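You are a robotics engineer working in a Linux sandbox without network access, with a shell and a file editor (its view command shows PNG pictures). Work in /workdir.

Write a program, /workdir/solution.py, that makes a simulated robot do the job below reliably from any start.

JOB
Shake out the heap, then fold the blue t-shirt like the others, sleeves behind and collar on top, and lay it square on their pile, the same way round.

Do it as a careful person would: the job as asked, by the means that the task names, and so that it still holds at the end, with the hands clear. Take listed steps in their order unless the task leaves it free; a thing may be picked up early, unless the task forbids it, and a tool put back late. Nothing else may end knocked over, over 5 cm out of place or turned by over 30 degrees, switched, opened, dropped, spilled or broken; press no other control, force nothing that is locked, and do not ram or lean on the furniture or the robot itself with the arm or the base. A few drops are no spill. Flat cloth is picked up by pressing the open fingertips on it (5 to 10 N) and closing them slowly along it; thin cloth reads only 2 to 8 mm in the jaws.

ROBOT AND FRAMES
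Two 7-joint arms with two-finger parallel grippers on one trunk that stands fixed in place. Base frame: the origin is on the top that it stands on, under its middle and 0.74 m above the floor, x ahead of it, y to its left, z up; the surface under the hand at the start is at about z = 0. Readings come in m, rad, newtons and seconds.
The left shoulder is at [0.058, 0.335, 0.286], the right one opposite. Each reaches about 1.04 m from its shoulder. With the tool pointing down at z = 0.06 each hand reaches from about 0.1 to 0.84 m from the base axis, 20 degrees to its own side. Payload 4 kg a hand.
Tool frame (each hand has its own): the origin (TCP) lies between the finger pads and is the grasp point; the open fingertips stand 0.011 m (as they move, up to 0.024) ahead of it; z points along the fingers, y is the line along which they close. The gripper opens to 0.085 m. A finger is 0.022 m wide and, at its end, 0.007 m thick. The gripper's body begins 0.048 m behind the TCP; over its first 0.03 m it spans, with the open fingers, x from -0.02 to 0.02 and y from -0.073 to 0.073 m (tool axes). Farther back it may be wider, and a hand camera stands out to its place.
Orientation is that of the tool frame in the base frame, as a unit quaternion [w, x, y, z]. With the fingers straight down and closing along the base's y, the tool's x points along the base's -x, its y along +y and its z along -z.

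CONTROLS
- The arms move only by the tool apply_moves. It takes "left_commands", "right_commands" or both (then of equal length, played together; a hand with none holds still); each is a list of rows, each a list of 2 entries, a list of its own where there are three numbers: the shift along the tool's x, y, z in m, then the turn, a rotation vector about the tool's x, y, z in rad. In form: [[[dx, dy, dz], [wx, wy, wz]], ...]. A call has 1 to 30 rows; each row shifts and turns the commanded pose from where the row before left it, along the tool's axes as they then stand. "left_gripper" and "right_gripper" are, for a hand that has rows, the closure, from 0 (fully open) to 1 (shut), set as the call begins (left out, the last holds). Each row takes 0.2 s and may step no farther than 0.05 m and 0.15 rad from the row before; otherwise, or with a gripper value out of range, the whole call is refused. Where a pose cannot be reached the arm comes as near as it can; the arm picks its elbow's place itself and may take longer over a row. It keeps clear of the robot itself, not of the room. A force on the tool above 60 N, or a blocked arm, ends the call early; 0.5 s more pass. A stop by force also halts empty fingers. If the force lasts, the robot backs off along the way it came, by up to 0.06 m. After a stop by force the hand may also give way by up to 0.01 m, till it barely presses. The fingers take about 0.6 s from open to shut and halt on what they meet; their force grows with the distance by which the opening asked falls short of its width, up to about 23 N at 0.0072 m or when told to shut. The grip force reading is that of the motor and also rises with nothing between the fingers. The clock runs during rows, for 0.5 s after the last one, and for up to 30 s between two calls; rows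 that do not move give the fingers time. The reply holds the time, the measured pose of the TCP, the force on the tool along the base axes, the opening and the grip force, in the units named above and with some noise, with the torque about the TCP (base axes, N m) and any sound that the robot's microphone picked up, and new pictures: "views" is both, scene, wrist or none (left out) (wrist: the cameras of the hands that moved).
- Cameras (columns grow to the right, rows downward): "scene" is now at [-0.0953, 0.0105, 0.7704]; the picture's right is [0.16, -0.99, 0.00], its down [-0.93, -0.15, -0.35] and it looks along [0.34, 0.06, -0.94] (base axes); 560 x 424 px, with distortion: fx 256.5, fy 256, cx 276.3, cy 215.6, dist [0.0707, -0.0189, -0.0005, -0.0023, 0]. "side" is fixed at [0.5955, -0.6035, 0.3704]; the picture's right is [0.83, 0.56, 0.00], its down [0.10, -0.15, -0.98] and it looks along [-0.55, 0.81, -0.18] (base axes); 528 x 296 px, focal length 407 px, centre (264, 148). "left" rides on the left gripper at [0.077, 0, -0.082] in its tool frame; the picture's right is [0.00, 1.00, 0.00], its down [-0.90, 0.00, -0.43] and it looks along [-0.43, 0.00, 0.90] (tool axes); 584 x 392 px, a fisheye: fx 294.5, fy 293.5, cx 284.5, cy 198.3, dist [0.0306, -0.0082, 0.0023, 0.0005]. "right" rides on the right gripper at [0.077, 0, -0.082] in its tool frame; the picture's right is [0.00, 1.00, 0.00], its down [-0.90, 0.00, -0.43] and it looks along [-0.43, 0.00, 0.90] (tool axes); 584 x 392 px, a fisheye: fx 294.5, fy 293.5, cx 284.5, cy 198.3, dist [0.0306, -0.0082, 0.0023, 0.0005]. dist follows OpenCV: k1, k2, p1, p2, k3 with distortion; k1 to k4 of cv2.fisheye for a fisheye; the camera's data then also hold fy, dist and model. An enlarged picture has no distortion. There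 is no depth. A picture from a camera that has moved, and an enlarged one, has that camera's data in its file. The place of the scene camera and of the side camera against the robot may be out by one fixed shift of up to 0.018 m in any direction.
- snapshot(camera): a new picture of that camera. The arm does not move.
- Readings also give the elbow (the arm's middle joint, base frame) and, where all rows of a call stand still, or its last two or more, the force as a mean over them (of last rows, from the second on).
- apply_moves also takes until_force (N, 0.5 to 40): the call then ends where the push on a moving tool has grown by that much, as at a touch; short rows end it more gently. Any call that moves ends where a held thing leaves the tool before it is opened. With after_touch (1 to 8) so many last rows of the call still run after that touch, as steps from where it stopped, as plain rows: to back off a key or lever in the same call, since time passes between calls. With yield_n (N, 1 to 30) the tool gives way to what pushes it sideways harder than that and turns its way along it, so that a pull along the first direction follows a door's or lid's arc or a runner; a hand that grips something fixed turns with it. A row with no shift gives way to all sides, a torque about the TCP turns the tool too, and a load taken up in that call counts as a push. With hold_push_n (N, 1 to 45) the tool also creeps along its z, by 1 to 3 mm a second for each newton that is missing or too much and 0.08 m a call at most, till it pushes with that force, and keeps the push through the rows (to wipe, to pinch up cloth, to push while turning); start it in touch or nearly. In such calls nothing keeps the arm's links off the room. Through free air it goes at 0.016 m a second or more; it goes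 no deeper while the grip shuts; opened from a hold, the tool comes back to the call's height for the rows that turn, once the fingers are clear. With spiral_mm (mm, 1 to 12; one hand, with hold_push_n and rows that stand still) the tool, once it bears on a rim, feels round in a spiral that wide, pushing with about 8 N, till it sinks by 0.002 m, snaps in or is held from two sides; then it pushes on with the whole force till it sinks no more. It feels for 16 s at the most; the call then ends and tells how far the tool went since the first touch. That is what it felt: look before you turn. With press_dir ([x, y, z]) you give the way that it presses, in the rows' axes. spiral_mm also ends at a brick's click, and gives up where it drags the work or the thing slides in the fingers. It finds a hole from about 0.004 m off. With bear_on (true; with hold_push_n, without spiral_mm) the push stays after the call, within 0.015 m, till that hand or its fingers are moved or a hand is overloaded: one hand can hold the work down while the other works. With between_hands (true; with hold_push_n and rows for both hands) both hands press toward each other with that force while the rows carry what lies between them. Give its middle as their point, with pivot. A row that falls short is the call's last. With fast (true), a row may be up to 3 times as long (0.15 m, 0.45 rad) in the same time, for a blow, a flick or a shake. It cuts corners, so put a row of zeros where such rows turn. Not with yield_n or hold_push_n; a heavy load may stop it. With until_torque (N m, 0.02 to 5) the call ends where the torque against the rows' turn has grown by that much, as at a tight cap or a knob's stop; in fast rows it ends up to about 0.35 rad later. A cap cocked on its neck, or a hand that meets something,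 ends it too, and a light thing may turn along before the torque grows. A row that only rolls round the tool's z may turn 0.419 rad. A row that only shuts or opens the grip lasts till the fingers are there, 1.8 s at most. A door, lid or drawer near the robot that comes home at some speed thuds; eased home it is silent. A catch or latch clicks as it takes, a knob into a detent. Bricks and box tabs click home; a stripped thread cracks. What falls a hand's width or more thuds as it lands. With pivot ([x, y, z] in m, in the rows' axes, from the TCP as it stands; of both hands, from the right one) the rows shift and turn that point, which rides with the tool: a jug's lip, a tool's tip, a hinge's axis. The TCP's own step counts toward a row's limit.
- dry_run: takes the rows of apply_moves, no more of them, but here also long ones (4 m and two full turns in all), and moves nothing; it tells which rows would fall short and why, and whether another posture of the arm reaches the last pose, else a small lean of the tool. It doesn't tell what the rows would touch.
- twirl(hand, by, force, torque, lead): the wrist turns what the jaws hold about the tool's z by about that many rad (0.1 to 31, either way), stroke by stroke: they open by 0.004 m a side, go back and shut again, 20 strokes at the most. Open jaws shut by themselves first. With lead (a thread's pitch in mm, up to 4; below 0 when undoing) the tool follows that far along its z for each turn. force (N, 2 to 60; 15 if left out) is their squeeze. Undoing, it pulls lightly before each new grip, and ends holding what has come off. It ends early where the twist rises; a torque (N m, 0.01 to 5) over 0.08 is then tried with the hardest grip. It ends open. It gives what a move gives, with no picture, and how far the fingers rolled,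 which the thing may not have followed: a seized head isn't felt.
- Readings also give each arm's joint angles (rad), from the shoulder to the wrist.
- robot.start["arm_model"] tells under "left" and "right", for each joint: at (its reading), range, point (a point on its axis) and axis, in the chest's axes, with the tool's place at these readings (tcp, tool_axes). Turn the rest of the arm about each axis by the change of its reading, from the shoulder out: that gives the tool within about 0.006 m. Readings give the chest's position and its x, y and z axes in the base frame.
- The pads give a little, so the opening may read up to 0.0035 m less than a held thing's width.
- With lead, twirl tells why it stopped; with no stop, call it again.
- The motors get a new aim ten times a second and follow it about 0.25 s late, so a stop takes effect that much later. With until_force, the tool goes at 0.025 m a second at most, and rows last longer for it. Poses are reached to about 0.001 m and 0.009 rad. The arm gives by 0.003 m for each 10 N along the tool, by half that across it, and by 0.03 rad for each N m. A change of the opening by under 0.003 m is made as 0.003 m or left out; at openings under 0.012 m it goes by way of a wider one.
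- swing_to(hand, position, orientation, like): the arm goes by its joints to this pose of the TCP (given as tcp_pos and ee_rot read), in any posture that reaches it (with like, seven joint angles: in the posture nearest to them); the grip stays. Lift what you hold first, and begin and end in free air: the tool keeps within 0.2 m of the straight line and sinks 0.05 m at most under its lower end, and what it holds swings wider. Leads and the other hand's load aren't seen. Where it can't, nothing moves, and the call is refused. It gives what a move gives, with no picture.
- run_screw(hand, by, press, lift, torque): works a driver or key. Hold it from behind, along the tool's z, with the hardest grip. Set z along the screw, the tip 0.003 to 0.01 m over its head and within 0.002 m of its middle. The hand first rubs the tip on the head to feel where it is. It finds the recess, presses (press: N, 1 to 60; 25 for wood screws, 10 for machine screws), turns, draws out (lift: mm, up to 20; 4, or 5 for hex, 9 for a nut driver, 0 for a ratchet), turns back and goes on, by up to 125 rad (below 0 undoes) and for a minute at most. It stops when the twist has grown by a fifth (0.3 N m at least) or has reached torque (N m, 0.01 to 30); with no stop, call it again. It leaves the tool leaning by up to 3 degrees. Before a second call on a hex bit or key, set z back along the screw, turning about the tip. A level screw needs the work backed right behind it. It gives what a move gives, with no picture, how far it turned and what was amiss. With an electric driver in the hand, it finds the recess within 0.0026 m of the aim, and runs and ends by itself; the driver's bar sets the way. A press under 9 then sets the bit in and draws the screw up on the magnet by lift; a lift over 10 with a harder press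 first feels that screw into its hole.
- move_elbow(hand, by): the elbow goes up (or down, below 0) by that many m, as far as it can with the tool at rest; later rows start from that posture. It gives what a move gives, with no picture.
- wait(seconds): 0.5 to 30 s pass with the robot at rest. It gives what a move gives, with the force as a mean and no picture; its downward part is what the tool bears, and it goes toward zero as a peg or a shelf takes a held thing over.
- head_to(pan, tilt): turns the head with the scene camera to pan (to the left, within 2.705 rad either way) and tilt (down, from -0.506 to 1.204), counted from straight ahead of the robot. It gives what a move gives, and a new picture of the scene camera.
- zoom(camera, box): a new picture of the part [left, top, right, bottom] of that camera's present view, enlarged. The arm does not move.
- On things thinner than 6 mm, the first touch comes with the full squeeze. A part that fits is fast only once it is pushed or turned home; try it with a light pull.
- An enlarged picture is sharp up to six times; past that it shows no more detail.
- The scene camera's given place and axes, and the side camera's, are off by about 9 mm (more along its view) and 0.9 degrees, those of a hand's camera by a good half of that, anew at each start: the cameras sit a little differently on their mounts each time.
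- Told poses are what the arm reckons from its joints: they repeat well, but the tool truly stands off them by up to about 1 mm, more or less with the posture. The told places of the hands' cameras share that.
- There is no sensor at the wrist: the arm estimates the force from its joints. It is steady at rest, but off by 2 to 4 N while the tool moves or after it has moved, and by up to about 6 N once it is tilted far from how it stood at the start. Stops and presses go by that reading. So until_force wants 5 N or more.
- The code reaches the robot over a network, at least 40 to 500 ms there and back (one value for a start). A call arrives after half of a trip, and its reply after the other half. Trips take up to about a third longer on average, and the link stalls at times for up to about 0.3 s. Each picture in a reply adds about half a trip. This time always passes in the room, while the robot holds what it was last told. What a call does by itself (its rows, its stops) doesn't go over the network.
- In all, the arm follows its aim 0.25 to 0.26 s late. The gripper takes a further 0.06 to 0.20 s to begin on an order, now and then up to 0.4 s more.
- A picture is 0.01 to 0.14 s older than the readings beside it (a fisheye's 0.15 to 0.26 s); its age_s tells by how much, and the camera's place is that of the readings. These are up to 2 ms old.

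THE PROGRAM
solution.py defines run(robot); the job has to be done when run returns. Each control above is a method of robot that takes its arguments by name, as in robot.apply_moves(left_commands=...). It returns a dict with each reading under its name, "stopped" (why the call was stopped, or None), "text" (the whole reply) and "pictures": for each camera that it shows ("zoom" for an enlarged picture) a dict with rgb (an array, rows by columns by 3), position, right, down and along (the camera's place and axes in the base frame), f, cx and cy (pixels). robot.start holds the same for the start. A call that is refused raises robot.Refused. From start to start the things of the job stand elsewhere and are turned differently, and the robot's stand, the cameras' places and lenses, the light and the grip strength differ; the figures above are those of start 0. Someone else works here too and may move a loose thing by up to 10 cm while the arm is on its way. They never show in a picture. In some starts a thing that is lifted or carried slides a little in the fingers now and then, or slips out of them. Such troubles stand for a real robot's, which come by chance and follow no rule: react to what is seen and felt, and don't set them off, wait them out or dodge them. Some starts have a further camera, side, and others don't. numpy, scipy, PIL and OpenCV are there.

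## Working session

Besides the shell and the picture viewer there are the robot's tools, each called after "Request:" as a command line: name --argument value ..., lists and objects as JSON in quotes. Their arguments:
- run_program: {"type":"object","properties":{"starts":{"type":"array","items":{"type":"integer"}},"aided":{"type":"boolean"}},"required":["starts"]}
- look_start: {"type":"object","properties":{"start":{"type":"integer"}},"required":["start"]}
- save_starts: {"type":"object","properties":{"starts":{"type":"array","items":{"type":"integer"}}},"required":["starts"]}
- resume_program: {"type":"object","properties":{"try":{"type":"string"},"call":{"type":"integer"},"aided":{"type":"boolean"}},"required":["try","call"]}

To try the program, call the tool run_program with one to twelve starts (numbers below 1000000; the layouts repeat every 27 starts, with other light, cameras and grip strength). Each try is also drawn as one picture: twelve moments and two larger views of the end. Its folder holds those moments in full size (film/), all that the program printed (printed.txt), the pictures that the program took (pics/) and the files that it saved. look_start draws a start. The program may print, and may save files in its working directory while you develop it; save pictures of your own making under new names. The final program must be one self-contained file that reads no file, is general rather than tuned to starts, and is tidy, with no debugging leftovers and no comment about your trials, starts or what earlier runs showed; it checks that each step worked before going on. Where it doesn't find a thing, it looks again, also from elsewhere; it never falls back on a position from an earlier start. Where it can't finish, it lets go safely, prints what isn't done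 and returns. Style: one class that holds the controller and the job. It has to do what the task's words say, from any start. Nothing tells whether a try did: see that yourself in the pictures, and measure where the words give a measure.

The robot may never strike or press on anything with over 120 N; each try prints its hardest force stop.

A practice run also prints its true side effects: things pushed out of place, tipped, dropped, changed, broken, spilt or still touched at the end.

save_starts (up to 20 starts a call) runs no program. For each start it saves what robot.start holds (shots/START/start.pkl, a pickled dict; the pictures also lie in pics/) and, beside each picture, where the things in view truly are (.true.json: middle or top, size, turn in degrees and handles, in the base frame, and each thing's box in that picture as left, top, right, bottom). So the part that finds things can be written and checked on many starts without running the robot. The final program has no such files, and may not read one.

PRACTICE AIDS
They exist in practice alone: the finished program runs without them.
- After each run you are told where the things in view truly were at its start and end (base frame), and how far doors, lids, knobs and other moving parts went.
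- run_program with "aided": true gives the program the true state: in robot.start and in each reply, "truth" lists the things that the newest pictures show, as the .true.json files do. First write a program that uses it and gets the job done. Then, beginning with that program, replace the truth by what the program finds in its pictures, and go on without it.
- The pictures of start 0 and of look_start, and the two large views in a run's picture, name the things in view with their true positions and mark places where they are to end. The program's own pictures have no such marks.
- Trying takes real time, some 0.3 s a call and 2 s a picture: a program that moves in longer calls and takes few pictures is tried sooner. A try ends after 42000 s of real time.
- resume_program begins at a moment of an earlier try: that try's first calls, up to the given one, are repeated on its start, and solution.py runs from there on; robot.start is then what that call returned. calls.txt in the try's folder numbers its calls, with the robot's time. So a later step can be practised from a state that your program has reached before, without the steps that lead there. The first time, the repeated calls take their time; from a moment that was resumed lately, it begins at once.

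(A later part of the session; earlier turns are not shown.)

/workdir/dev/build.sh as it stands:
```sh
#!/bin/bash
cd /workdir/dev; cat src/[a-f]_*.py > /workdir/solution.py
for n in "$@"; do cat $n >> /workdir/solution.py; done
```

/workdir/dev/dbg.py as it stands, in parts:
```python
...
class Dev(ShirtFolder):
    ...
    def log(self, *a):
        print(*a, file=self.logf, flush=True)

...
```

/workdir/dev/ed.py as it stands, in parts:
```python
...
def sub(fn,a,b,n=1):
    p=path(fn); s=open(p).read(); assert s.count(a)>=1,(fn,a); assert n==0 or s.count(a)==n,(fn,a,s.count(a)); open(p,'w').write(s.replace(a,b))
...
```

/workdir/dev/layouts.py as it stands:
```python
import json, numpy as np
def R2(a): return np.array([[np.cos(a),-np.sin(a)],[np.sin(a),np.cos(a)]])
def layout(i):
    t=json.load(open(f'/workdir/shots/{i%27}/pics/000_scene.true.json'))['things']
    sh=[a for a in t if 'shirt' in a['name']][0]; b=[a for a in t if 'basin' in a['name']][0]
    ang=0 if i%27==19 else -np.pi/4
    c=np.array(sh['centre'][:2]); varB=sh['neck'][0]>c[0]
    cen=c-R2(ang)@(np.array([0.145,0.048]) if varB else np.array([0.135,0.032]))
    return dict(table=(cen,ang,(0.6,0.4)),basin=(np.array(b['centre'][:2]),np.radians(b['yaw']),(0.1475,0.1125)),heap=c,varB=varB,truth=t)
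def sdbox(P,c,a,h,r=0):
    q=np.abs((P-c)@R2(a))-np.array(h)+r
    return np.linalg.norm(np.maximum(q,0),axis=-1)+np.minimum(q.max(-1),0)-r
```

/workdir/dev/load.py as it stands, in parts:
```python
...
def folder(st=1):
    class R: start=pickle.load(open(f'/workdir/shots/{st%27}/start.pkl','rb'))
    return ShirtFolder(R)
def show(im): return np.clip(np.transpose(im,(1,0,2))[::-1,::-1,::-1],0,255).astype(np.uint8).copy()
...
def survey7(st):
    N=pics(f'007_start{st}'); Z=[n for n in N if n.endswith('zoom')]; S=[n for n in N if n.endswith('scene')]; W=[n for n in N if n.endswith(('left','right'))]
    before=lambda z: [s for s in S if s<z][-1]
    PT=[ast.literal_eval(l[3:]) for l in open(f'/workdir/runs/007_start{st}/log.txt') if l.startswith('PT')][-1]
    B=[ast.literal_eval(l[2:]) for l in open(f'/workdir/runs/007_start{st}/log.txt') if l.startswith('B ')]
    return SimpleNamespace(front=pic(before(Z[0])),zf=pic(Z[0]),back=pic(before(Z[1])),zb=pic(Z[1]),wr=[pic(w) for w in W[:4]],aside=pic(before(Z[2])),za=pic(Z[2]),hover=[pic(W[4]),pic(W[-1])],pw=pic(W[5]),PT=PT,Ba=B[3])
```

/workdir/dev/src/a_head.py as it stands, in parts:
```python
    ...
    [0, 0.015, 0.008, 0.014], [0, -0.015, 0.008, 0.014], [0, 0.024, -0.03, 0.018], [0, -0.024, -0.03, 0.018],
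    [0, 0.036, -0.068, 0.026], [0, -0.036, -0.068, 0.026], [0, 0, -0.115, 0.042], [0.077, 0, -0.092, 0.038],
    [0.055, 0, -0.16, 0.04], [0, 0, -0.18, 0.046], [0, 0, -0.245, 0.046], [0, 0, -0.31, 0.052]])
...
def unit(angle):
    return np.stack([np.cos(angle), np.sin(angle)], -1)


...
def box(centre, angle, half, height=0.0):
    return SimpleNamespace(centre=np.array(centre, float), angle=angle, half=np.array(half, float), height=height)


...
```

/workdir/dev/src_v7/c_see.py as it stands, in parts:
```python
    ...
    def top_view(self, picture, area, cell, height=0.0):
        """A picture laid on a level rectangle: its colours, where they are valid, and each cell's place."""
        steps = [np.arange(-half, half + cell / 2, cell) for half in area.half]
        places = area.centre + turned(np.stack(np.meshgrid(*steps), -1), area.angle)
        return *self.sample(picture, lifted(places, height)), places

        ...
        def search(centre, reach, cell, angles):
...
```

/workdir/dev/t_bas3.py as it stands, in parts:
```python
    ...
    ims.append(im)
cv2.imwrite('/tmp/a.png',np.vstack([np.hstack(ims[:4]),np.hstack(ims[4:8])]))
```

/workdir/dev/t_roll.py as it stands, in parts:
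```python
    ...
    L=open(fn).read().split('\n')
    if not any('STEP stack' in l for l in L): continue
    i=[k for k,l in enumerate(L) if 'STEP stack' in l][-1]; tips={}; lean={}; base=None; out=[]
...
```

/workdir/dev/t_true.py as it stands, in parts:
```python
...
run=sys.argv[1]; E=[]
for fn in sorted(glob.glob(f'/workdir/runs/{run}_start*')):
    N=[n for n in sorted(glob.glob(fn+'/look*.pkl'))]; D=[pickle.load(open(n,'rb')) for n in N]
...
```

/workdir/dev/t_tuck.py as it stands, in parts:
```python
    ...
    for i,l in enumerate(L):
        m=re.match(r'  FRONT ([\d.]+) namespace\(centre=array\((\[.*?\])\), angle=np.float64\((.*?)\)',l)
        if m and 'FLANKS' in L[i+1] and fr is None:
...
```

```bash
cd /workdir/dev; export OMP_NUM_THREADS=1; cat load.py; cat > t_strip.py <<'E'
from load import *
import re
run=sys.argv[1]; ims=[]; P=[]
for d_ in sorted(glob.glob(f'/workdir/runs/{run}_start*')):
    st=int(d_.split('start')[-1]); L=open(d_+'/log.txt').read().split('\n')
    idx=[i for i,l in enumerate(L) if 'STEP stack' in l]
    if not idx: continue
    i=idx[0]; fl=[l for l in L[:i] if 'FLANKS' in l][-1]; fl=np.array(eval(fl.split('FLANKS')[1])); k=int([l for l in L[:i] if 'LOOK ' in l][-1].split()[1])
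    print(st,L[0][:60]); print((fl*1000).astype(int)); P.append(fl.mean(0)-fl.mean())
    f=folder(st); d=pickle.load(open(d_+'/look%02d.pkl'%k,'rb')); f.mount=d['mount']
    fr=[l for l in L[:i] if 'FRONT' in l][-1]; c=np.array(eval(re.search(r'centre=array\((\[.*?\])',fr).group(1))); a=float(re.search(r'angle=np.float64\((.*?)\)',fr).group(1))
    col,s,pl=f.top_view(d['picture'],box(c+0.215*unit(a),a-np.pi/2,(0.125,0.25)),0.001,0.006); im=show(col*s[...,None]+128*~s[...,None]).copy()
    for x in (35,215): cv2.line(im,(x,0),(x,500),(0,0,255),1)
    cv2.putText(im,str(st),(3,14),0,0.5,(0,0,255),1); ims.append(im)
print((np.mean(P,0)*1000).round(1))
while len(ims)%6: ims.append(ims[0]*0)
cv2.imwrite('/tmp/a.png',np.vstack([np.hstack(ims[i:i+6]) for i in range(0,len(ims),6)]))
E
python3 t_strip.py 016
```

```text
import sys,time,pickle,json,os; sys.path.insert(0,'/workdir/dev')
PARTS=[n for n in ('a_head','b_motion','c_see','d_room','e_cloth','f_job') if os.path.exists('/workdir/dev/src/'+n+'.py')]
SRC=''.join(open('/workdir/dev/src/'+n+'.py').read() for n in PARTS)
exec(compile(SRC,'sol','exec'))
from layouts import layout
def pic(path,cam=None):
    p=json.load(open(path+'.json')); p['rgb']=cv2.imread(path+'.png')[:,:,::-1].copy(); p['camera']=cam or {'zoom':'scene'}.get(path.split('_')[-1],path.split('_')[-1]); return p
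def folder(st=1):
    class R: start=pickle.load(open(f'/workdir/shots/{st%27}/start.pkl','rb'))
    return ShirtFolder(R)
def show(im): return np.clip(np.transpose(im,(1,0,2))[::-1,::-1,::-1],0,255).astype(np.uint8).copy()
import glob,ast
def pics(run):
    return [n[:-4] for n in sorted(glob.glob(f'/workdir/runs/{run}/pics/*.png')) if not os.path.basename(n).startswith('000')]
def survey7(st):
    N=pics(f'007_start{st}'); Z=[n for n in N if n.endswith('zoom')]; S=[n for n in N if n.endswith('scene')]; W=[n for n in N if n.endswith(('left','right'))]
    before=lambda z: [s for s in S if s<z][-1]
    PT=[ast.literal_eval(l[3:]) for l in open(f'/workdir/runs/007_start{st}/log.txt') if l.startswith('PT')][-1]
    B=[ast.literal_eval(l[2:]) for l in open(f'/workdir/runs/007_start{st}/log.txt') if l.startswith('B ')]
    return SimpleNamespace(front=pic(before(Z[0])),zf=pic(Z[0]),back=pic(before(Z[1])),zb=pic(Z[1]),wr=[pic(w) for w in W[:4]],aside=pic(before(Z[2])),za=pic(Z[2]),hover=[pic(W[4]),pic(W[-1])],pw=pic(W[5]),PT=PT,Ba=B[3])
162 {'CREASE': 0.09, 'FOLD_INSET': 0.036}
[[95 95 92 89 89 88 86 85 85 84 84 85 86 88 90 91 93]
 [94 92 91 89 87 84 80 79 79 78 80 83 88 88 91 89 92]]
163 {'CREASE': 0.087, 'FOLD_INSET': 0.042}
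[[91 89 89 89 88 88 87 86 85 85 84 85 86 86 86 89 89]
 [89 87 87 87 87 87 87 87 87 86 86 86 85 87 87 87 87]]
165 {'CREASE': 0.09, 'FOLD_INSET': 0.028}
[[93 92 91 90 90 90 90 90 90 91 89 89 89 90 92 92 95]
 [98 95 93 92 91 90 90 89 89 89 89 90 91 92 92 91 91]]
166 {'CREASE': 0.09, 'FOLD_INSET': 0.036}
[[88 88 89 91 92 93 94 95 94 95 94 91 90 91 89 88 86]
 [93 92 91 90 90 91 90 91 91 90 91 90 91 91 90 89 90]]
167 {'CREASE': 0.087, 'FOLD_INSET': 0.042}
[[91 90 90 89 89 89 88 87 88 87 86 84 85 85 85 85 85]
 [91 90 90 90 89 88 87 87 87 86 86 86 86 86 86 86 86]]
170 {'CREASE': 0.09, 'FOLD_INSET': 0.028}
[[97 97 95 94 93 92 92 91 90 89 87 86 86 88 89 90 90]
 [91 91 90 90 90 90 90 90 90 90 89 88 89 89 89 89 91]]
173 {'CREASE': 0.09, 'FOLD_INSET': 0.036}
[[102 100  98  94  92  91  89  89  89  88  87  86  86  88  90  91  91]
 [ 92  91  89  89  90  90  90  91  90  89  88  88  89  90  92  91  92]]
174 {'CREASE': 0.087, 'FOLD_INSET': 0.042}
[[88 87 87 87 88 88 88 87 87 87 85 85 87 91 88 88 91]
 [90 88 87 87 86 86 87 87 88 88 88 87 87 87 87 87 87]]
178 {'CREASE': 0.09, 'FOLD_INSET': 0.028}
[[94 94 93 92 91 91 91 90 89 89 89 88 89 91 92 94 94]
 [94 91 91 90 90 90 89 90 90 90 90 90 90 90 91 91 90]]
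181 {'CREASE': 0.09, 'FOLD_INSET': 0.036}
[[95 95 95 93 92 92 91 91 91 91 90 91 91 92 93 94 94]
 [96 94 93 93 92 91 90 90 90 90 91 92 91 92 92 91 90]]
183 {'CREASE': 0.087, 'FOLD_INSET': 0.042}
[[94 93 92 91 90 88 86 87 86 87 86 86 86 87 87 87 87]
 [91 88 87 87 87 87 87 87 87 87 87 87 86 86 86 86 87]]
184 {'CREASE': 0.09, 'FOLD_INSET': 0.028}
[[94 93 92 91 91 91 90 91 91 90 89 89 90 90 91 93 96]
 [91 91 91 91 91 90 90 89 89 90 90 90 91 91 92 91 91]]
[ 3.5  2.3  1.5  0.8  0.3 -0.1 -0.7 -0.9 -1.  -1.3 -1.7 -1.9 -1.3 -0.5
  0.   0.1  0.8]
```

View /tmp/a.png

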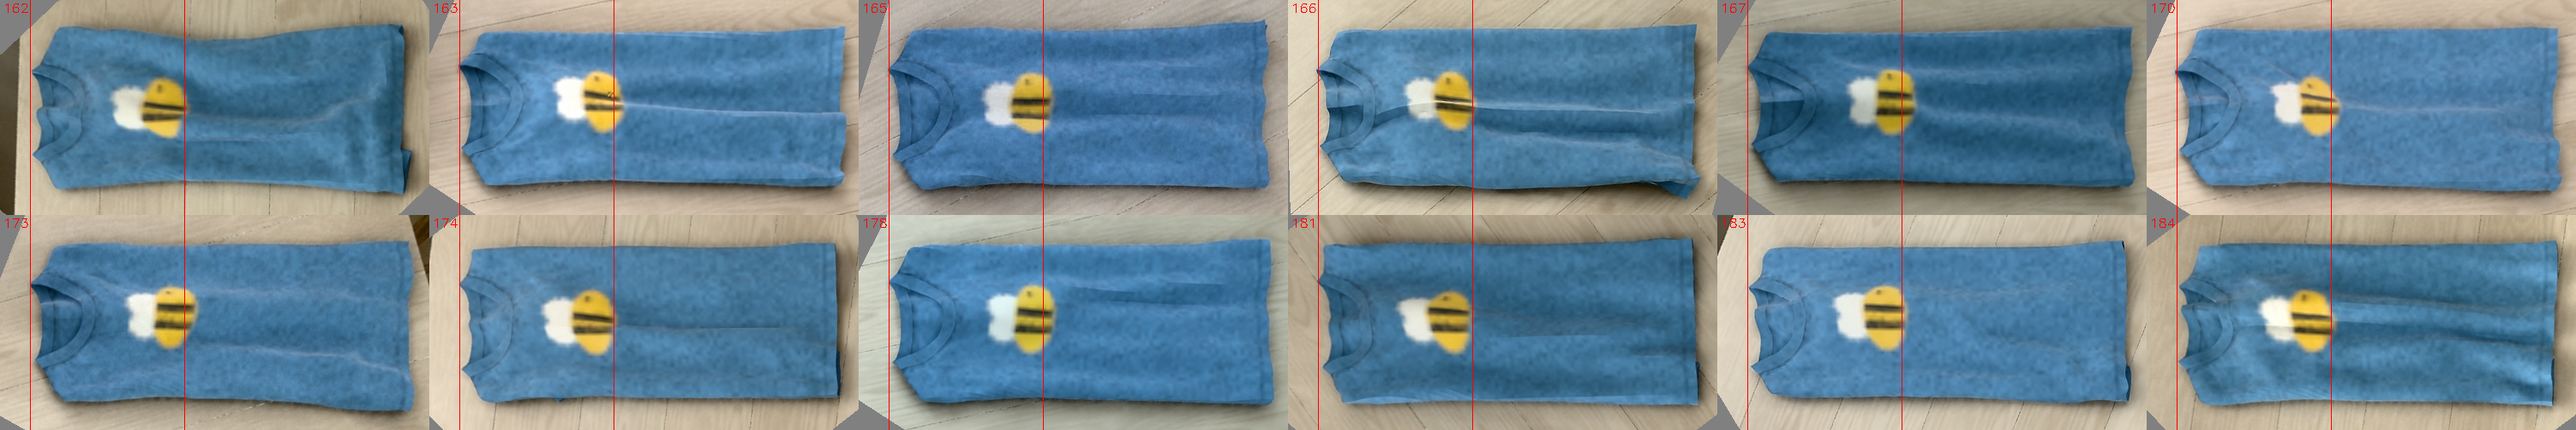

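```bash
cd /workdir/dev; export OMP_NUM_THREADS=1; cat sheet.py; ls ../runs/016_start165/pics | grep png | tail -50 | tr '\n' ' '; grep -n "STEP stack" -A70 ../runs/016_start165/log.txt | cut -c1-210
```

```text
import sys,cv2,numpy as np,glob
def sheet(paths,out='/tmp/a.png',cols=3,w=520):
    ims=[]
    for p in paths:
        im=cv2.imread(p); im=cv2.resize(im,(w,int(w*0.72)),interpolation=cv2.INTER_AREA); cv2.putText(im,p.split('/')[-3][-7:]+'/'+p.split('/')[-1][:-4],(3,14),0,0.5,(0,0,255),1); ims.append(im)
    while len(ims)%cols: ims.append(ims[0]*0)
    cv2.imwrite(out,np.vstack([np.hstack(ims[i:i+cols]) for i in range(0,len(ims),cols)]))
if __name__=='__main__':
    run=sys.argv[1]; sheet([f'/workdir/runs/{run}/pics/{n}.png' for n in sys.argv[2].split(',')],cols=int(sys.argv[3]) if len(sys.argv)>3 else 3,w=int(sys.argv[4]) if len(sys.argv)>4 else 520)
136_right.png 136_scene.png 137_left.png 137_right.png 139_scene.png 140_zoom.png 141_scene.png 142_scene.png 143_zoom.png 144_scene.png 145_scene.png 151_scene.png 156_left.png 156_right.png 156_scene.png 157_left.png 157_right.png 157_scene.png 158_left.png 158_right.png 158_scene.png 159_left.png 159_right.png 159_scene.png 160_left.png 160_right.png 160_scene.png 161_scene.png 162_scene.png 163_left.png 163_right.png 163_scene.png 164_left.png 164_right.png 164_scene.png 165_left.png 165_right.png 165_scene.png 166_left.png 166_right.png 169_scene.png 170_scene.png 171_scene.png 172_scene.png 173_zoom.png 174_scene.png 175_scene.png 179_right.png 180_scene.png 189_scene.png 364:  STEP stack
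365-120 head_to[] turn_head<locate_pile<stack clock 309.4 real 11/4448 
366-     | stops so far: 1
367-121 snapshot[] picture<turn_head<locate_pile clock None real 2/4451 
368-122 zoom[] enlarged<locate_pile<stack clock None real 2/4453 
369-123 head_to[] turn_head<stack<attempt clock 312.7 real 9/4462 
370-     | stops so far: 1
371-124 snapshot[] picture<turn_head<stack clock None real 2/4464 
372-  PLAN cost 54 strain 7.9 handicap 0 stacking_plan of 4 3.1s clear {'llean': '5@23', 'rlean': '17@18', 'rroll': '4@3', 'smooth': 21}
373-125 swing_to[] swing<set_out<pinch clock 322.3 real 27/4494 
374-     l tip [0.3298, 0.54, 0.2298] yaw/lean [1.53, 0.05, -0.08] F [-0.3, -0.7, 0.4] gap 0.0199 0.1 [0.1, 0.2, 0.7, 1.9, -0.0, 1.1, 2.3]
375-     | stops so far: 1
376-126 swing_to[] swing<set_out<pinch clock 333.8 real 36/4530 
377-     r tip [0.33, -0.5403, 0.2299] yaw/lean [5.0, 0.07, 0.03] F [-0.1, -0.3, -0.4] gap 0.0199 0.1 [-0.4, 0.2, 0.3, 1.9, 0.0, 1.2, 2.5]
378-     | stops so far: 1
379-127 apply_moves[20] follow<follow<set_out clock 339.2 real 21/4551 
380-     l tip [0.2319, -0.1467, 0.1911] yaw/lean [-0.2, -0.12, 0.03] F [0.8, -1.6, -0.2] gap 0.06 0.0 [1.3, 0.5, 0.0, 1.5, 0.1, 1.1, 2.0]
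381-     r tip [0.4585, -0.2356, 0.1918] yaw/lean [6.0, 0.13, -0.05] F [-0.9, -0.4, -0.5] gap 0.06 0.1 [0.1, 0.4, -0.1, 1.6, -0.0, 1.2, 2.7]
382-     | stops so far: 1
383-128 apply_moves[4] follow<follow<pinch clock 341.5 real 8/4560 
384-     l tip [0.2821, -0.2113, 0.1536] yaw/lean [0.23, -0.13, 0.07] F [-0.7, 0.6, -0.4] gap 0.06 0.0 [1.3, 0.7, 0.1, 1.3, 0.0, 1.0, 1.7]
385-     r tip [0.4033, -0.1703, 0.1512] yaw/lean [6.54, 0.2, 0.08] F [0.8, -0.6, 0.5] gap 0.0605 0.0 [0.2, 0.5, -0.3, 1.7, 0.1, 1.2, 2.8]
386-     | stops so far: 1
387-129 apply_moves[3] follow<follow<pinch clock 342.8 real 7/4566 
388-     l tip [0.2843, -0.2104, 0.0411] yaw/lean [0.33, -0.05, -0.02] F [-1.9, -0.7, 0.9] gap 0.06 0.0 [1.3, 0.9, 0.1, 1.3, -0.0, 1.0, 1.7]
389-     r tip [0.4036, -0.1713, 0.0413] yaw/lean [6.6, 0.27, 0.09] F [-0.4, -0.4, -0.1] gap 0.06 0.1 [0.2, 0.7, -0.3, 1.7, 0.2, 1.0, 2.8]
390-     | stops so far: 1
391-130 apply_moves[2] follow<follow<pinch clock 344.0 real 42/4609 
392-     l tip [0.2832, -0.2093, 0.0045] yaw/lean [0.33, -0.06, -0.03] F [-0.2, -0.3, 1.5] gap 0.06 0.1 [1.3, 0.9, 0.1, 1.3, -0.0, 0.9, 1.6]
393-     r tip [0.403, -0.1701, 0.0049] yaw/lean [6.61, 0.25, 0.08] F [0.2, -0.4, 0.6] gap 0.0605 0.1 [0.2, 0.8, -0.4, 1.8, 0.3, 0.9, 2.8]
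394-     | stops so far: 1
395-     T ([[0.365, -0.401, 0.002], [0.455, -0.37, 0.002], [0.37, -0.034, 0.001], [0.246, -0.108, 0.005]], [0.269, 0.018, 0.002], 0.54, 0.026)
396-131 apply_moves[3] pinch<stack<attempt clock 345.4 real 108/4717 
397-     l tip [0.2832, -0.2099, 0.0005] yaw/lean [0.33, -0.06, -0.02] F [-0.7, -0.4, 2.6] gap 0.06 0.8 [1.3, 0.9, 0.1, 1.3, -0.0, 0.9, 1.6]
398-     r tip [0.4025, -0.17, 0.0013] yaw/lean [6.61, 0.25, 0.08] F [1.1, -0.6, 5.5] gap 0.0605 0.9 [0.2, 0.8, -0.4, 1.8, 0.3, 0.9, 2.8]
399-     | stops so far: 1
400-     T ([[0.365, -0.401, 0.002], [0.455, -0.37, 0.002], [0.37, -0.034, 0.001], [0.246, -0.109, 0.005]], [0.27, 0.017, 0.002], 0.54, 0.026)
401-132 apply_moves[3] pinch<stack<attempt clock 346.7 real 97/4813 
402-     l tip [0.2833, -0.2102, -0.0006] yaw/lean [0.32, -0.06, -0.02] F [-0.5, 1.6, 6.8] gap 0.0605 1.1 [1.3, 0.9, 0.1, 1.3, -0.0, 0.9, 1.6]
403-     r tip [0.4025, -0.17, 0.0012] yaw/lean [6.61, 0.25, 0.08] F [1.1, -0.8, 7.0] gap 0.0605 1.2 [0.2, 0.8, -0.4, 1.8, 0.3, 0.9, 2.8]
404-     | stops so far: 1
405-     T ([[0.365, -0.401, 0.002], [0.455, -0.37, 0.002], [0.37, -0.034, 0.001], [0.246, -0.109, 0.005]], [0.269, 0.016, 0.002], 0.53, 0.025)
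406-133 apply_moves[4] pinch<stack<attempt clock 348.7 real 162/4975 
407-     l tip [0.2749, -0.1843, 0.0047] yaw/lean [0.33, -0.07, -0.02] F [-0.6, -0.8, 10.9] gap 0.0067 15.8 [1.3, 0.9, 0.1, 1.4, -0.0, 0.8, 1.6]
408-     r tip [0.394, -0.1403, 0.0061] yaw/lean [6.6, 0.25, 0.08] F [-0.4, -0.8, 12.9] gap 0.0065 28.9 [0.2, 0.8, -0.4, 1.8, 0.3, 0.9, 2.7]
409-     | stops so far: 1
410-     T ([[0.346, -0.352, 0.002], [0.44, -0.316, 0.002], [0.369, -0.031, 0.001], [0.244, -0.107, 0.005]], [0.266, 0.018, 0.002], 0.48, 0.037)
411-134 apply_moves[7] follow<follow<stack clock 350.8 real 180/5155 
412-     l tip [0.2441, -0.0962, 0.1402] yaw/lean [0.33, -0.18, -0.09] F [0.7, -2.1, -0.7] gap 0.0067 14.5 [1.4, 0.5, 0.2, 1.6, 0.1, 1.0, 1.5]
413-     r tip [0.3667, -0.0576, 0.1416] yaw/lean [6.61, 0.18, 0.08] F [0.8, 0.4, -0.3] gap 0.0065 29.0 [0.4, 0.6, -0.4, 1.6, 0.2, 1.2, 2.6]
414-     | stops so far: 1
415-     T ([[0.285, -0.183, 0.002], [0.371, -0.151, 0.002], [0.341, -0.089, 0.002], [0.289, -0.103, 0.006]], [0.272, 0.025, 0.002], 0.27, 0.168)
416-135 apply_moves[7] follow<follow<stack clock 353.2 real 174/5329 
417-     l tip [0.2244, -0.0409, 0.2738] yaw/lean [0.29, -0.27, 0.02] F [-1.0, -1.7, -1.8] gap 0.0067 15.0 [1.5, 0.2, 0.2, 1.7, 0.2, 1.2, 1.4]
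418-     r tip [0.3492, 0.0002, 0.2742] yaw/lean [6.52, 0.04, 0.03] F [0.4, -0.5, -0.5] gap 0.0065 28.7 [0.5, 0.4, -0.5, 1.4, 0.2, 1.4, 2.4]
419-     | stops so far: 1
420-     T ([[0.262, -0.051, 0.097], [0.346, -0.023, 0.093], [0.325, -0.021, 0.128], [0.284, -0.053, 0.141]], [0.283, -0.005, 0.079], 0.12, 0.3)
421-  MISS 0.006 drift 0.18 {'left': [1.6, 0.2, 0.3, 1.7, 0.2, 1.2, 1.4], 'right': [0.6, 0.4, -0.3, 1.4, 0.1, 1.4, 2.4]}
422-136 apply_moves[8] follow<follow<stack clock 355.9 real 230/5559 
423-     l tip [0.1096, 0.1722, 0.2788] yaw/lean [-0.4, -0.36, 0.01] F [-0.5, -3.5, -0.3] gap 0.0067 15.1 [1.8, -0.3, -0.1, 2.2, 0.3, 1.4, 1.6]
424-     r tip [0.2239, 0.1067, 0.2799] yaw/lean [5.79, 0.1, -0.01] F [-0.2, -0.6, -1.0] gap 0.0065 28.5 [0.9, 0.4, -0.4, 1.3, 0.1, 1.4, 1.4]
425-     | stops so far: 1
426-     T ([[0.138, 0.149, 0.101], [0.204, 0.098, 0.099], [0.193, 0.114, 0.133], [0.145, 0.132, 0.144]], [0.175, 0.164, 0.086], 0.12, 0.306)
427-137 apply_moves[8] follow<follow<stack clock 358.6 real 264/5823 
428-     l tip [-0.0972, 0.2197, 0.2787] yaw/lean [-0.46, -0.14, 0.02] F [-0.2, -3.0, -1.3] gap 0.0067 14.4 [2.0, -0.2, -0.5, 2.0, 0.0, 1.4, 1.1]
429-     r tip [0.023, 0.1675, 0.2789] yaw/lean [5.84, 0.14, -0.03] F [1.2, 0.2, -0.4] gap 0.0065 28.6 [1.3, 0.5, -0.4, 1.3, 0.1, 1.4, 1.0]
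430-     | stops so far: 1
431-     T ([[-0.087, 0.197, 0.097], [-0.002, 0.151, 0.099], [-0.013, 0.169, 0.132], [-0.064, 0.177, 0.14]], [-0.032, 0.207, 0.082], 0.12, 0.304)
432-138 apply_moves[8] follow<follow<stack clock 361.4 real 177/6000 
433-     l tip [-0.1693, 0.3666, 0.2778] yaw/lean [5.69, -0.21, -0.09] F [-2.0, -1.9, -0.3] gap 0.0067 15.1 [2.2, 0.0, -1.0, 1.9, -0.1, 1.4, 0.6]
434-     r tip [-0.0549, 0.3032, 0.2786] yaw/lean [5.76, 0.04, -0.34] F [-0.9, -1.4, -2.2] gap 0.0065 29.4 [1.6, 0.6, -0.4, 1.2, 0.3, 1.1, 0.7]
```

```bash
cd /workdir/dev; export OMP_NUM_THREADS=1; python3 sheet.py 016_start165 151_scene,156_scene,157_scene,157_left,158_scene,160_scene,163_scene,164_scene,165_scene,163_left,164_left,165_left 3 640
```

```text
(no output)
```

View /tmp/a.png

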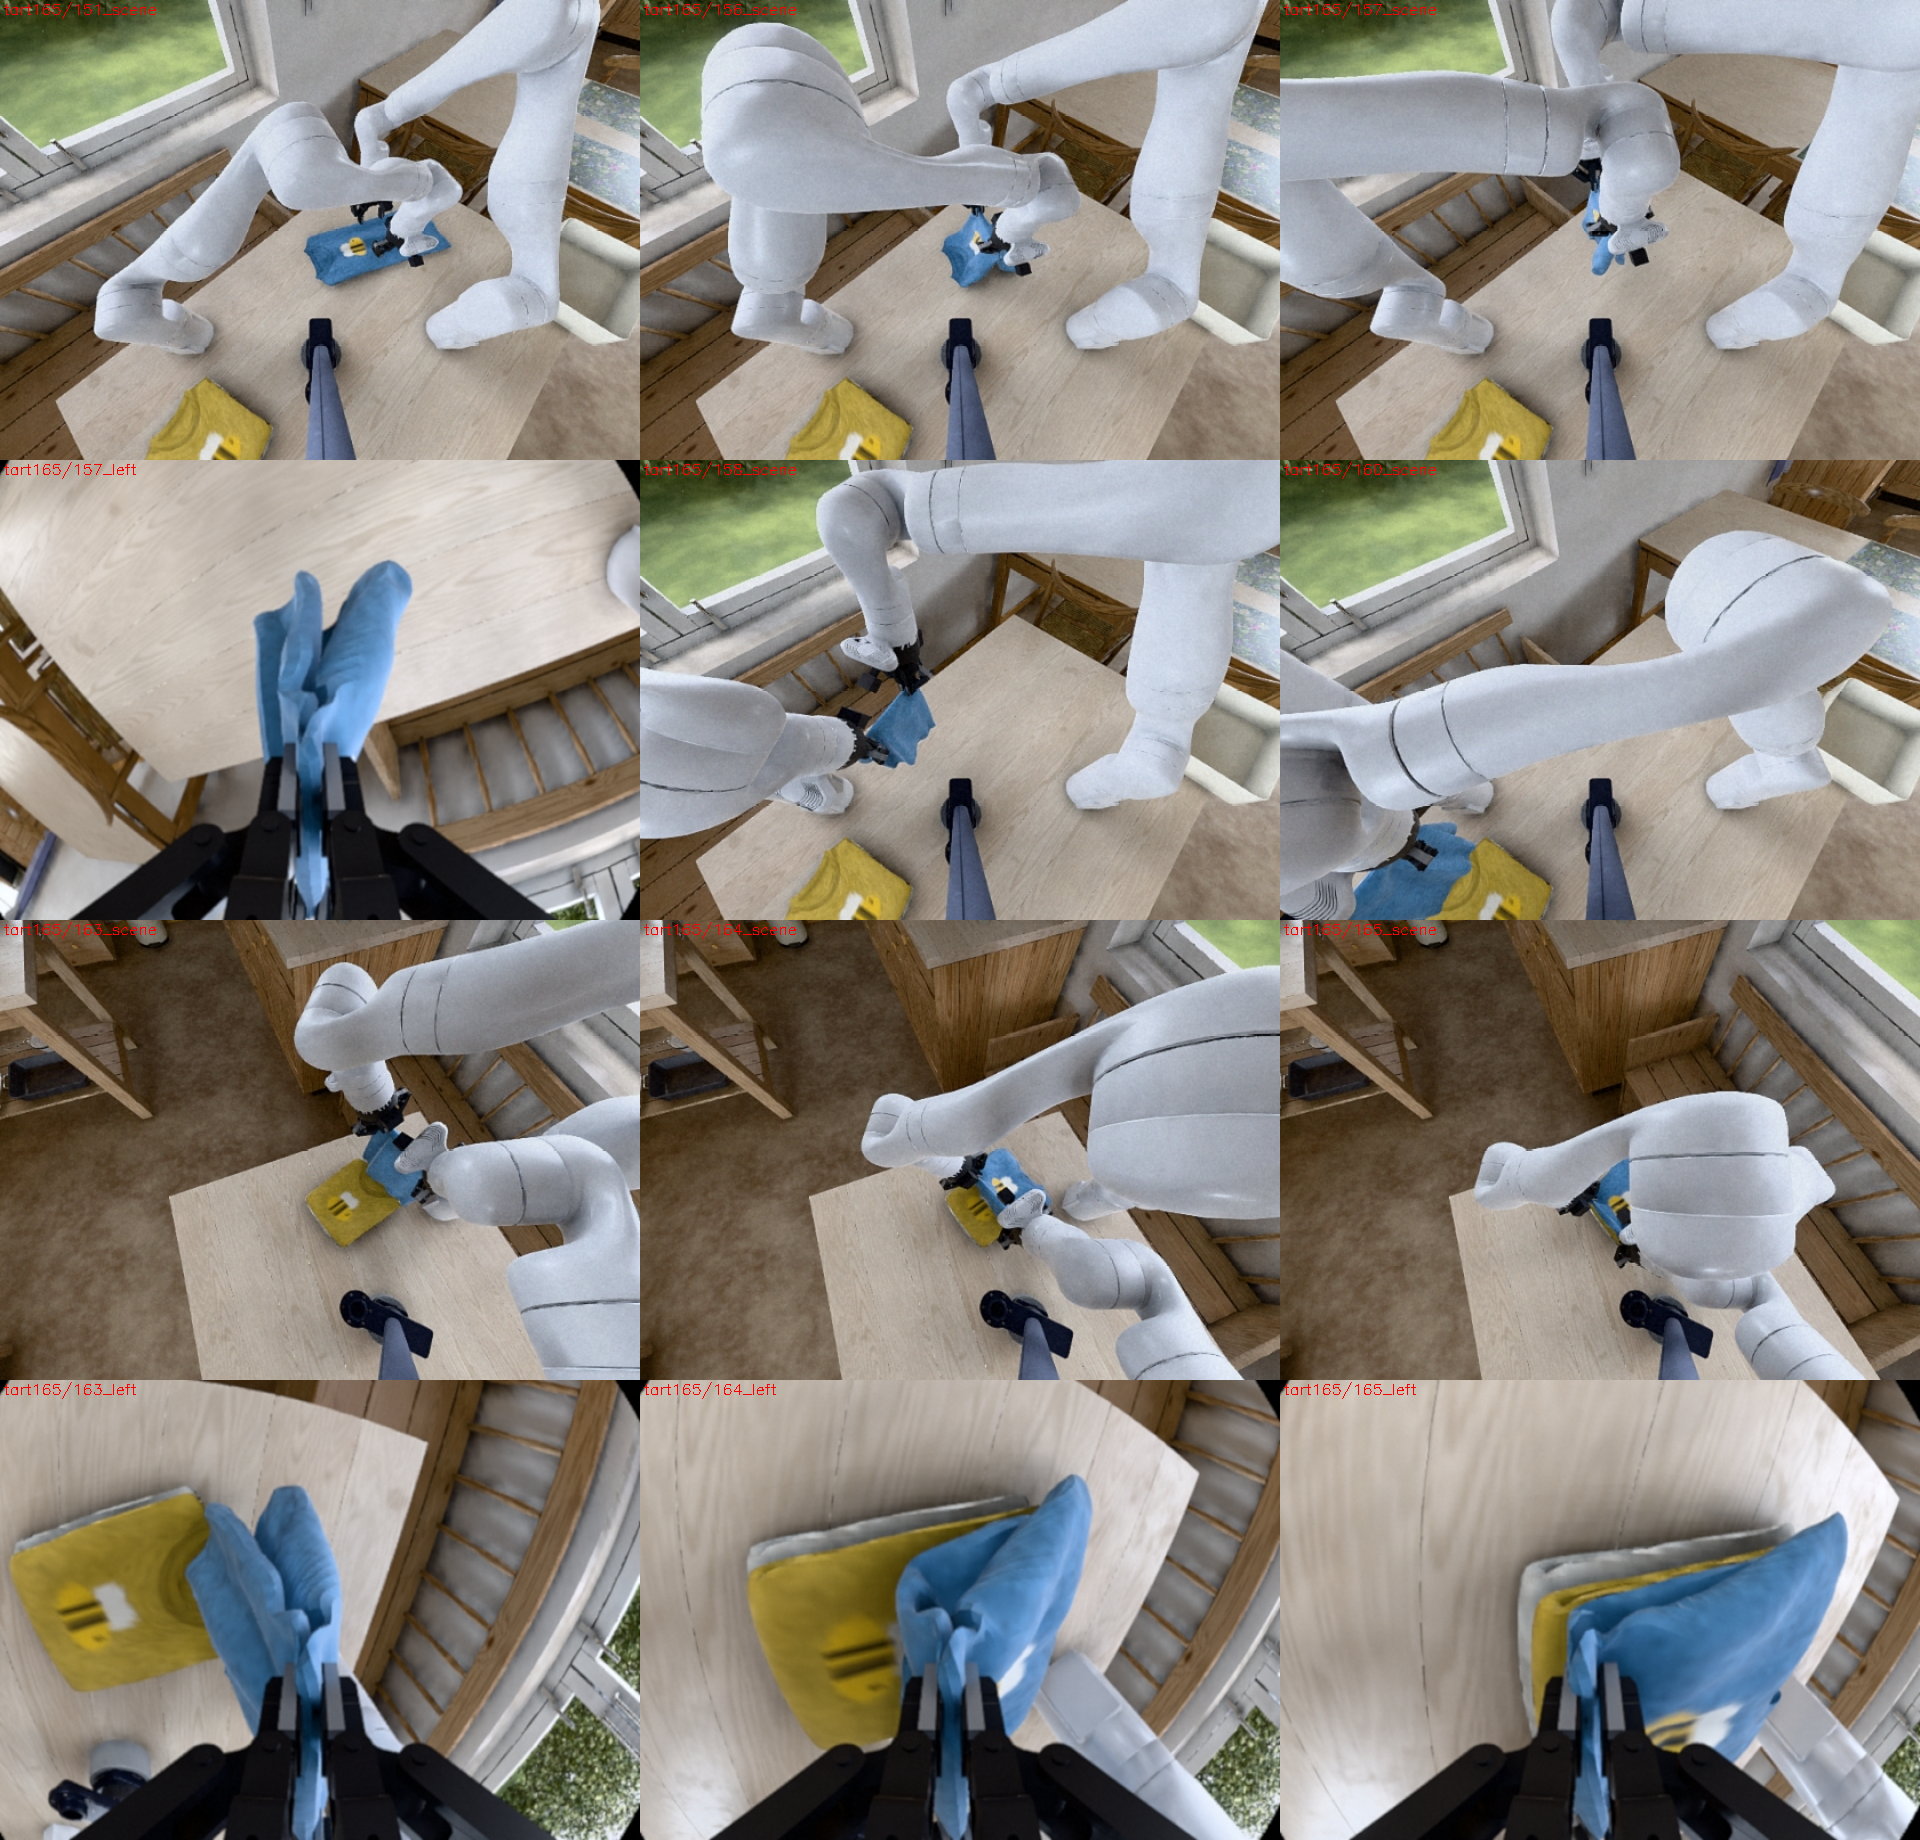

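```bash
cd /workdir/dev; export OMP_NUM_THREADS=1; cat ed.py; cat t_st.py; PYTHONPATH=. python3 - <<'E'
from ed import *
sub('a_head','[0.077, 0, -0.092, 0.038]','[0.077, 0, -0.092, 0.034]')
E
./build.sh; python3 t_bench.py 0.061 "dict()" | cut -c1-330
```

```text
import os
def path(fn): return fn if os.path.exists(fn) else '/workdir/dev/src/'+fn+('' if fn.endswith('.py') else '.py')
def sub(fn,a,b,n=1):
    p=path(fn); s=open(p).read(); assert s.count(a)>=1,(fn,a); assert n==0 or s.count(a)==n,(fn,a,s.count(a)); open(p,'w').write(s.replace(a,b))
def between(fn,a,b,new):
    p=path(fn); s=open(p).read(); i=s.index(a); j=s.index(b,i+1) if b else len(s); open(p,'w').write(s[:i]+new+s[j:])
import os; os.environ['OMP_NUM_THREADS']='1'
from load import *
from mock2 import PILES
exec(open('dbg.py').read().split('def run')[0].replace('class Dev','class Dev0'))
def make(st):
    f=folder(st); L=layout(st); f.table=box(*L['table']); x,y,a=PILES[st]; f.pile=box((x,y),np.radians(a),(0.11,0.089),0.04); f.basin=box((0.26,-0.9),0,BASIN_HALF,0.085); return f
if __name__=='__main__':
  for st in map(int,sys.argv[1].split(',')):
    for ang in (60,110):
        f=make(st); t=time.time(); plan,over=f.stacking_plan(np.array([0.38,0.02]),np.radians(ang),0.066)
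        dev={h:(a.tcp+TCP_TO_TIP*a.axes[...,2]-plan.routes[h][:,:3]) for h,a in plan.arms.items()}
        print(st,ang,'cost %.0f'%plan.cost,'%.1fs'%(time.time()-t),plan.clear,'over',over,Dev0.explain(f,plan),'max dev',[length(d).max().round(3) for d in dev.values()],'at trail',[turned(d[plan.keys[over+1],:2],-f.pile.angle).round(3) for d in dev.values()])
(8, 75) 97 5s (0.005, 3) [1, -1] [0.11, 0.1] top [0.14, 0.15] min [0.05, 0.06] touch [0.08, 0.08] jump 0.33 over 10 {'lpos': '4@3', 'llean': '4@16', 'ltoe': '11@4', 'lroll': '4@2', 'rpos': '6@11', 'rlean': '8@10', 'rtoe': '10@11', 'arms': '6@3', 'smooth': 32}
(8, 124) 94 8s (0.005, 3) [1, -1] [0.11, 0.1] top [0.14, 0.15] min [0.05, 0.06] touch [0.08, 0.08] jump 0.45 over 12 {'lpos': '4@3', 'ltoe': '12@4', 'rpos': '5@13', 'rlean': '8@12', 'rtoe': '10@13', 'arms': '6@3', 'smooth': 31}
(10, 75) 78 7s (0.005, 3) [1, -1] [0.11, 0.1] top [0.14, 0.15] min [0.08, 0.11] touch [0.12, 0.12] jump 0.33 over 10 {'ltoe': '9@4', 'rlean': '7@10', 'rtoe': '6@4', 'arms': '6@3', 'smooth': 29}
(10, 124) 78 8s (0.005, 3) [1, -1] [0.11, 0.1] top [0.14, 0.15] min [0.07, 0.11] touch [0.11, 0.12] jump 0.47 over 12 {'ltoe': '9@4', 'rlean': '7@12', 'rtoe': '6@4', 'arms': '6@3', 'smooth': 30}
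(12, 75) 97 8s (0.004, 3) [1, -1] [0.11, 0.1] top [0.14, 0.15] min [0.07, 0.08] touch [0.11, 0.09] jump 0.32 over 10 {'lpos': '4@3', 'ltoe': '9@4', 'lroll': '4@2', 'rpos': '11@11', 'rlean': '8@10', 'rtoe': '10@4', 'arms': '7@3', 'smooth': 30}
(12, 124) 95 8s (0.005, 12) [1, -1] [0.11, 0.1] top [0.14, 0.15] min [0.06, 0.08] touch [0.11, 0.09] jump 0.47 over 12 {'lpos': '4@3', 'ltoe': '9@4', 'rpos': '11@13', 'rlean': '7@12', 'rtoe': '9@4', 'arms': '7@3', 'smooth': 31}
(21, 75) 122 7s (0.005, 3) [1, -1] [0.11, 0.1] top [0.14, 0.15] min [0.04, 0.02] touch [0.08, 0.04] jump 0.32 over 10 {'lpos': '5@3', 'llean': '4@16', 'ltoe': '12@3', 'lroll': '4@2', 'rpos': '14@12', 'rlean': '8@10', 'rtoe': '21@11', 'arms': '7@3', 'smooth': 31}
(21, 124) 129 6s (0.005, 3) [1, -1] [0.11, 0.1] top [0.14, 0.15] min [0.04, 0.02] touch [0.08, 0.04] jump 0.44 over 12 {'lpos': '5@3', 'llean': '4@18', 'ltoe': '12@4', 'rpos': '14@14', 'rlean': '7@12', 'rtoe': '22@13', 'arms': '7@3', 'smooth': 35}
(0, 75) 123 12s (0.003, 3) [1, -1] [0.11, 0.1] top [0.14, 0.15] min [0.04, 0.14] touch [0.1, 0.17] jump 0.69 over 11 {'lpos': '5@3', 'llean': '7@17', 'ltoe': '11@4', 'lroll': '4@2', 'rpos': '6@12', 'rlean': '17@18', 'rtoe': '21@17', 'arms': '8@3', 'smooth': 33}
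(0, 124) 80 9s (0.005, 14) [1, -1] [0.08, 0.36] top [0.2, 0.16] min [0.1, 0.11] touch [0.15, 0.19] jump 0.77 over 13 {'rlean': '12@20', 'smooth': 37}
(4, 75) 132 9s (0.005, 13) [1, -1] [0.11, 0.1] top [0.14, 0.15] min [0.06, 0.13] touch [0.08, 0.18] jump 0.32 over 11 {'lpos': '6@3', 'llean': '6@18', 'ltoe': '13@4', 'lroll': '4@1', 'rpos': '11@12', 'rlean': '11@18', 'rtoe': '19@17', 'arms': '9@3', 'smooth': 34}
(4, 124) 112 9s (-0.003, 13) [1, -1] [0.08, 0.36] top [0.2, 0.16] min [0.1, 0.11] touch [0.14, 0.14] jump 0.73 over 13 {'lpos': '5@14', 'ltoe': '5@14', 'rpos': '16@14', 'rlean': '9@20', 'rtoe': '6@14', 'smooth': 41}
(19, 75) 102 7s (-0.056, 18) [1, 1] [0.08, 0.36] top [0.2, 0.2] min [0.1, 0.14] touch [0.18, 0.15] jump 0.48 over 10 {'llean': '9@16', 'lroll': '4@4', 'rpos': '11@17', 'rlean': '10@16', 'rtoe': '6@17', 'rbody': '4@17', 'smooth': 39}
(19, 124) 106 7s (-0.068, 20) [1, -1] [0.08, 0.36] top [0.2, 0.18] min [0.16, 0.14] touch [0.18, 0.16] jump 0.59 over 12 {'llean': '9@18', 'ltoe': '7@19', 'rpos': '8@19', 'rlean': '12@18', 'rtoe': '4@19', 'rroll': '4@5', 'smooth': 39}
(3, 75) 58 10s (0.008, 11) [1, -1] [0.08, 0.36] top [0.2, 0.2] min [0.17, 0.18] touch [0.19, 0.2] jump 0.34 over 10 {'rlean': '18@17', 'smooth': 27}
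(3, 124) 61 7s (0.007, 13) [1, 1] [0.08, 0.36] top [0.2, 0.18] min [0.17, 0.14] touch [0.19, 0.19] jump 0.45 over 12 {'rlean': '20@19', 'smooth': 27}
(9, 75) 76 7s (0.005, 9) [1, 1] [0.05, 0.05] top [0.2, 0.2] min [0.14, 0.19] touch [0.18, 0.2] jump 0.4 over 9 {'llean': '8@16', 'lroll': '4@1', 'rlean': '21@16', 'smooth': 28}
(9, 124) 82 7s (-0.002, 19) [1, 1] [0.08, 0.36] top [0.2, 0.18] min [0.16, 0.14] touch [0.19, 0.17] jump 0.43 over 11 {'llean': '5@17', 'rpos': '8@18', 'rlean': '22@17', 'smooth': 29}
(13, 75) 94 9s (0.006, 18) [1, 1] [0.22, 0.22] top [0.2, 0.2] min [0.17, 0.19] touch [0.2, 0.2] jump 0.39 over 10 {'llean': '4@17', 'rlean': '46@17', 'rroll': '4@18', 'smooth': 29}
(13, 124) 89 7s (0.007, 20) [1, -1] [0.08, 0.36] top [0.2, 0.18] min [0.18, 0.14] touch [0.2, 0.2] jump 0.67 over 12 {'rlean': '39@19', 'smooth': 37}
sum 1905 86s
```

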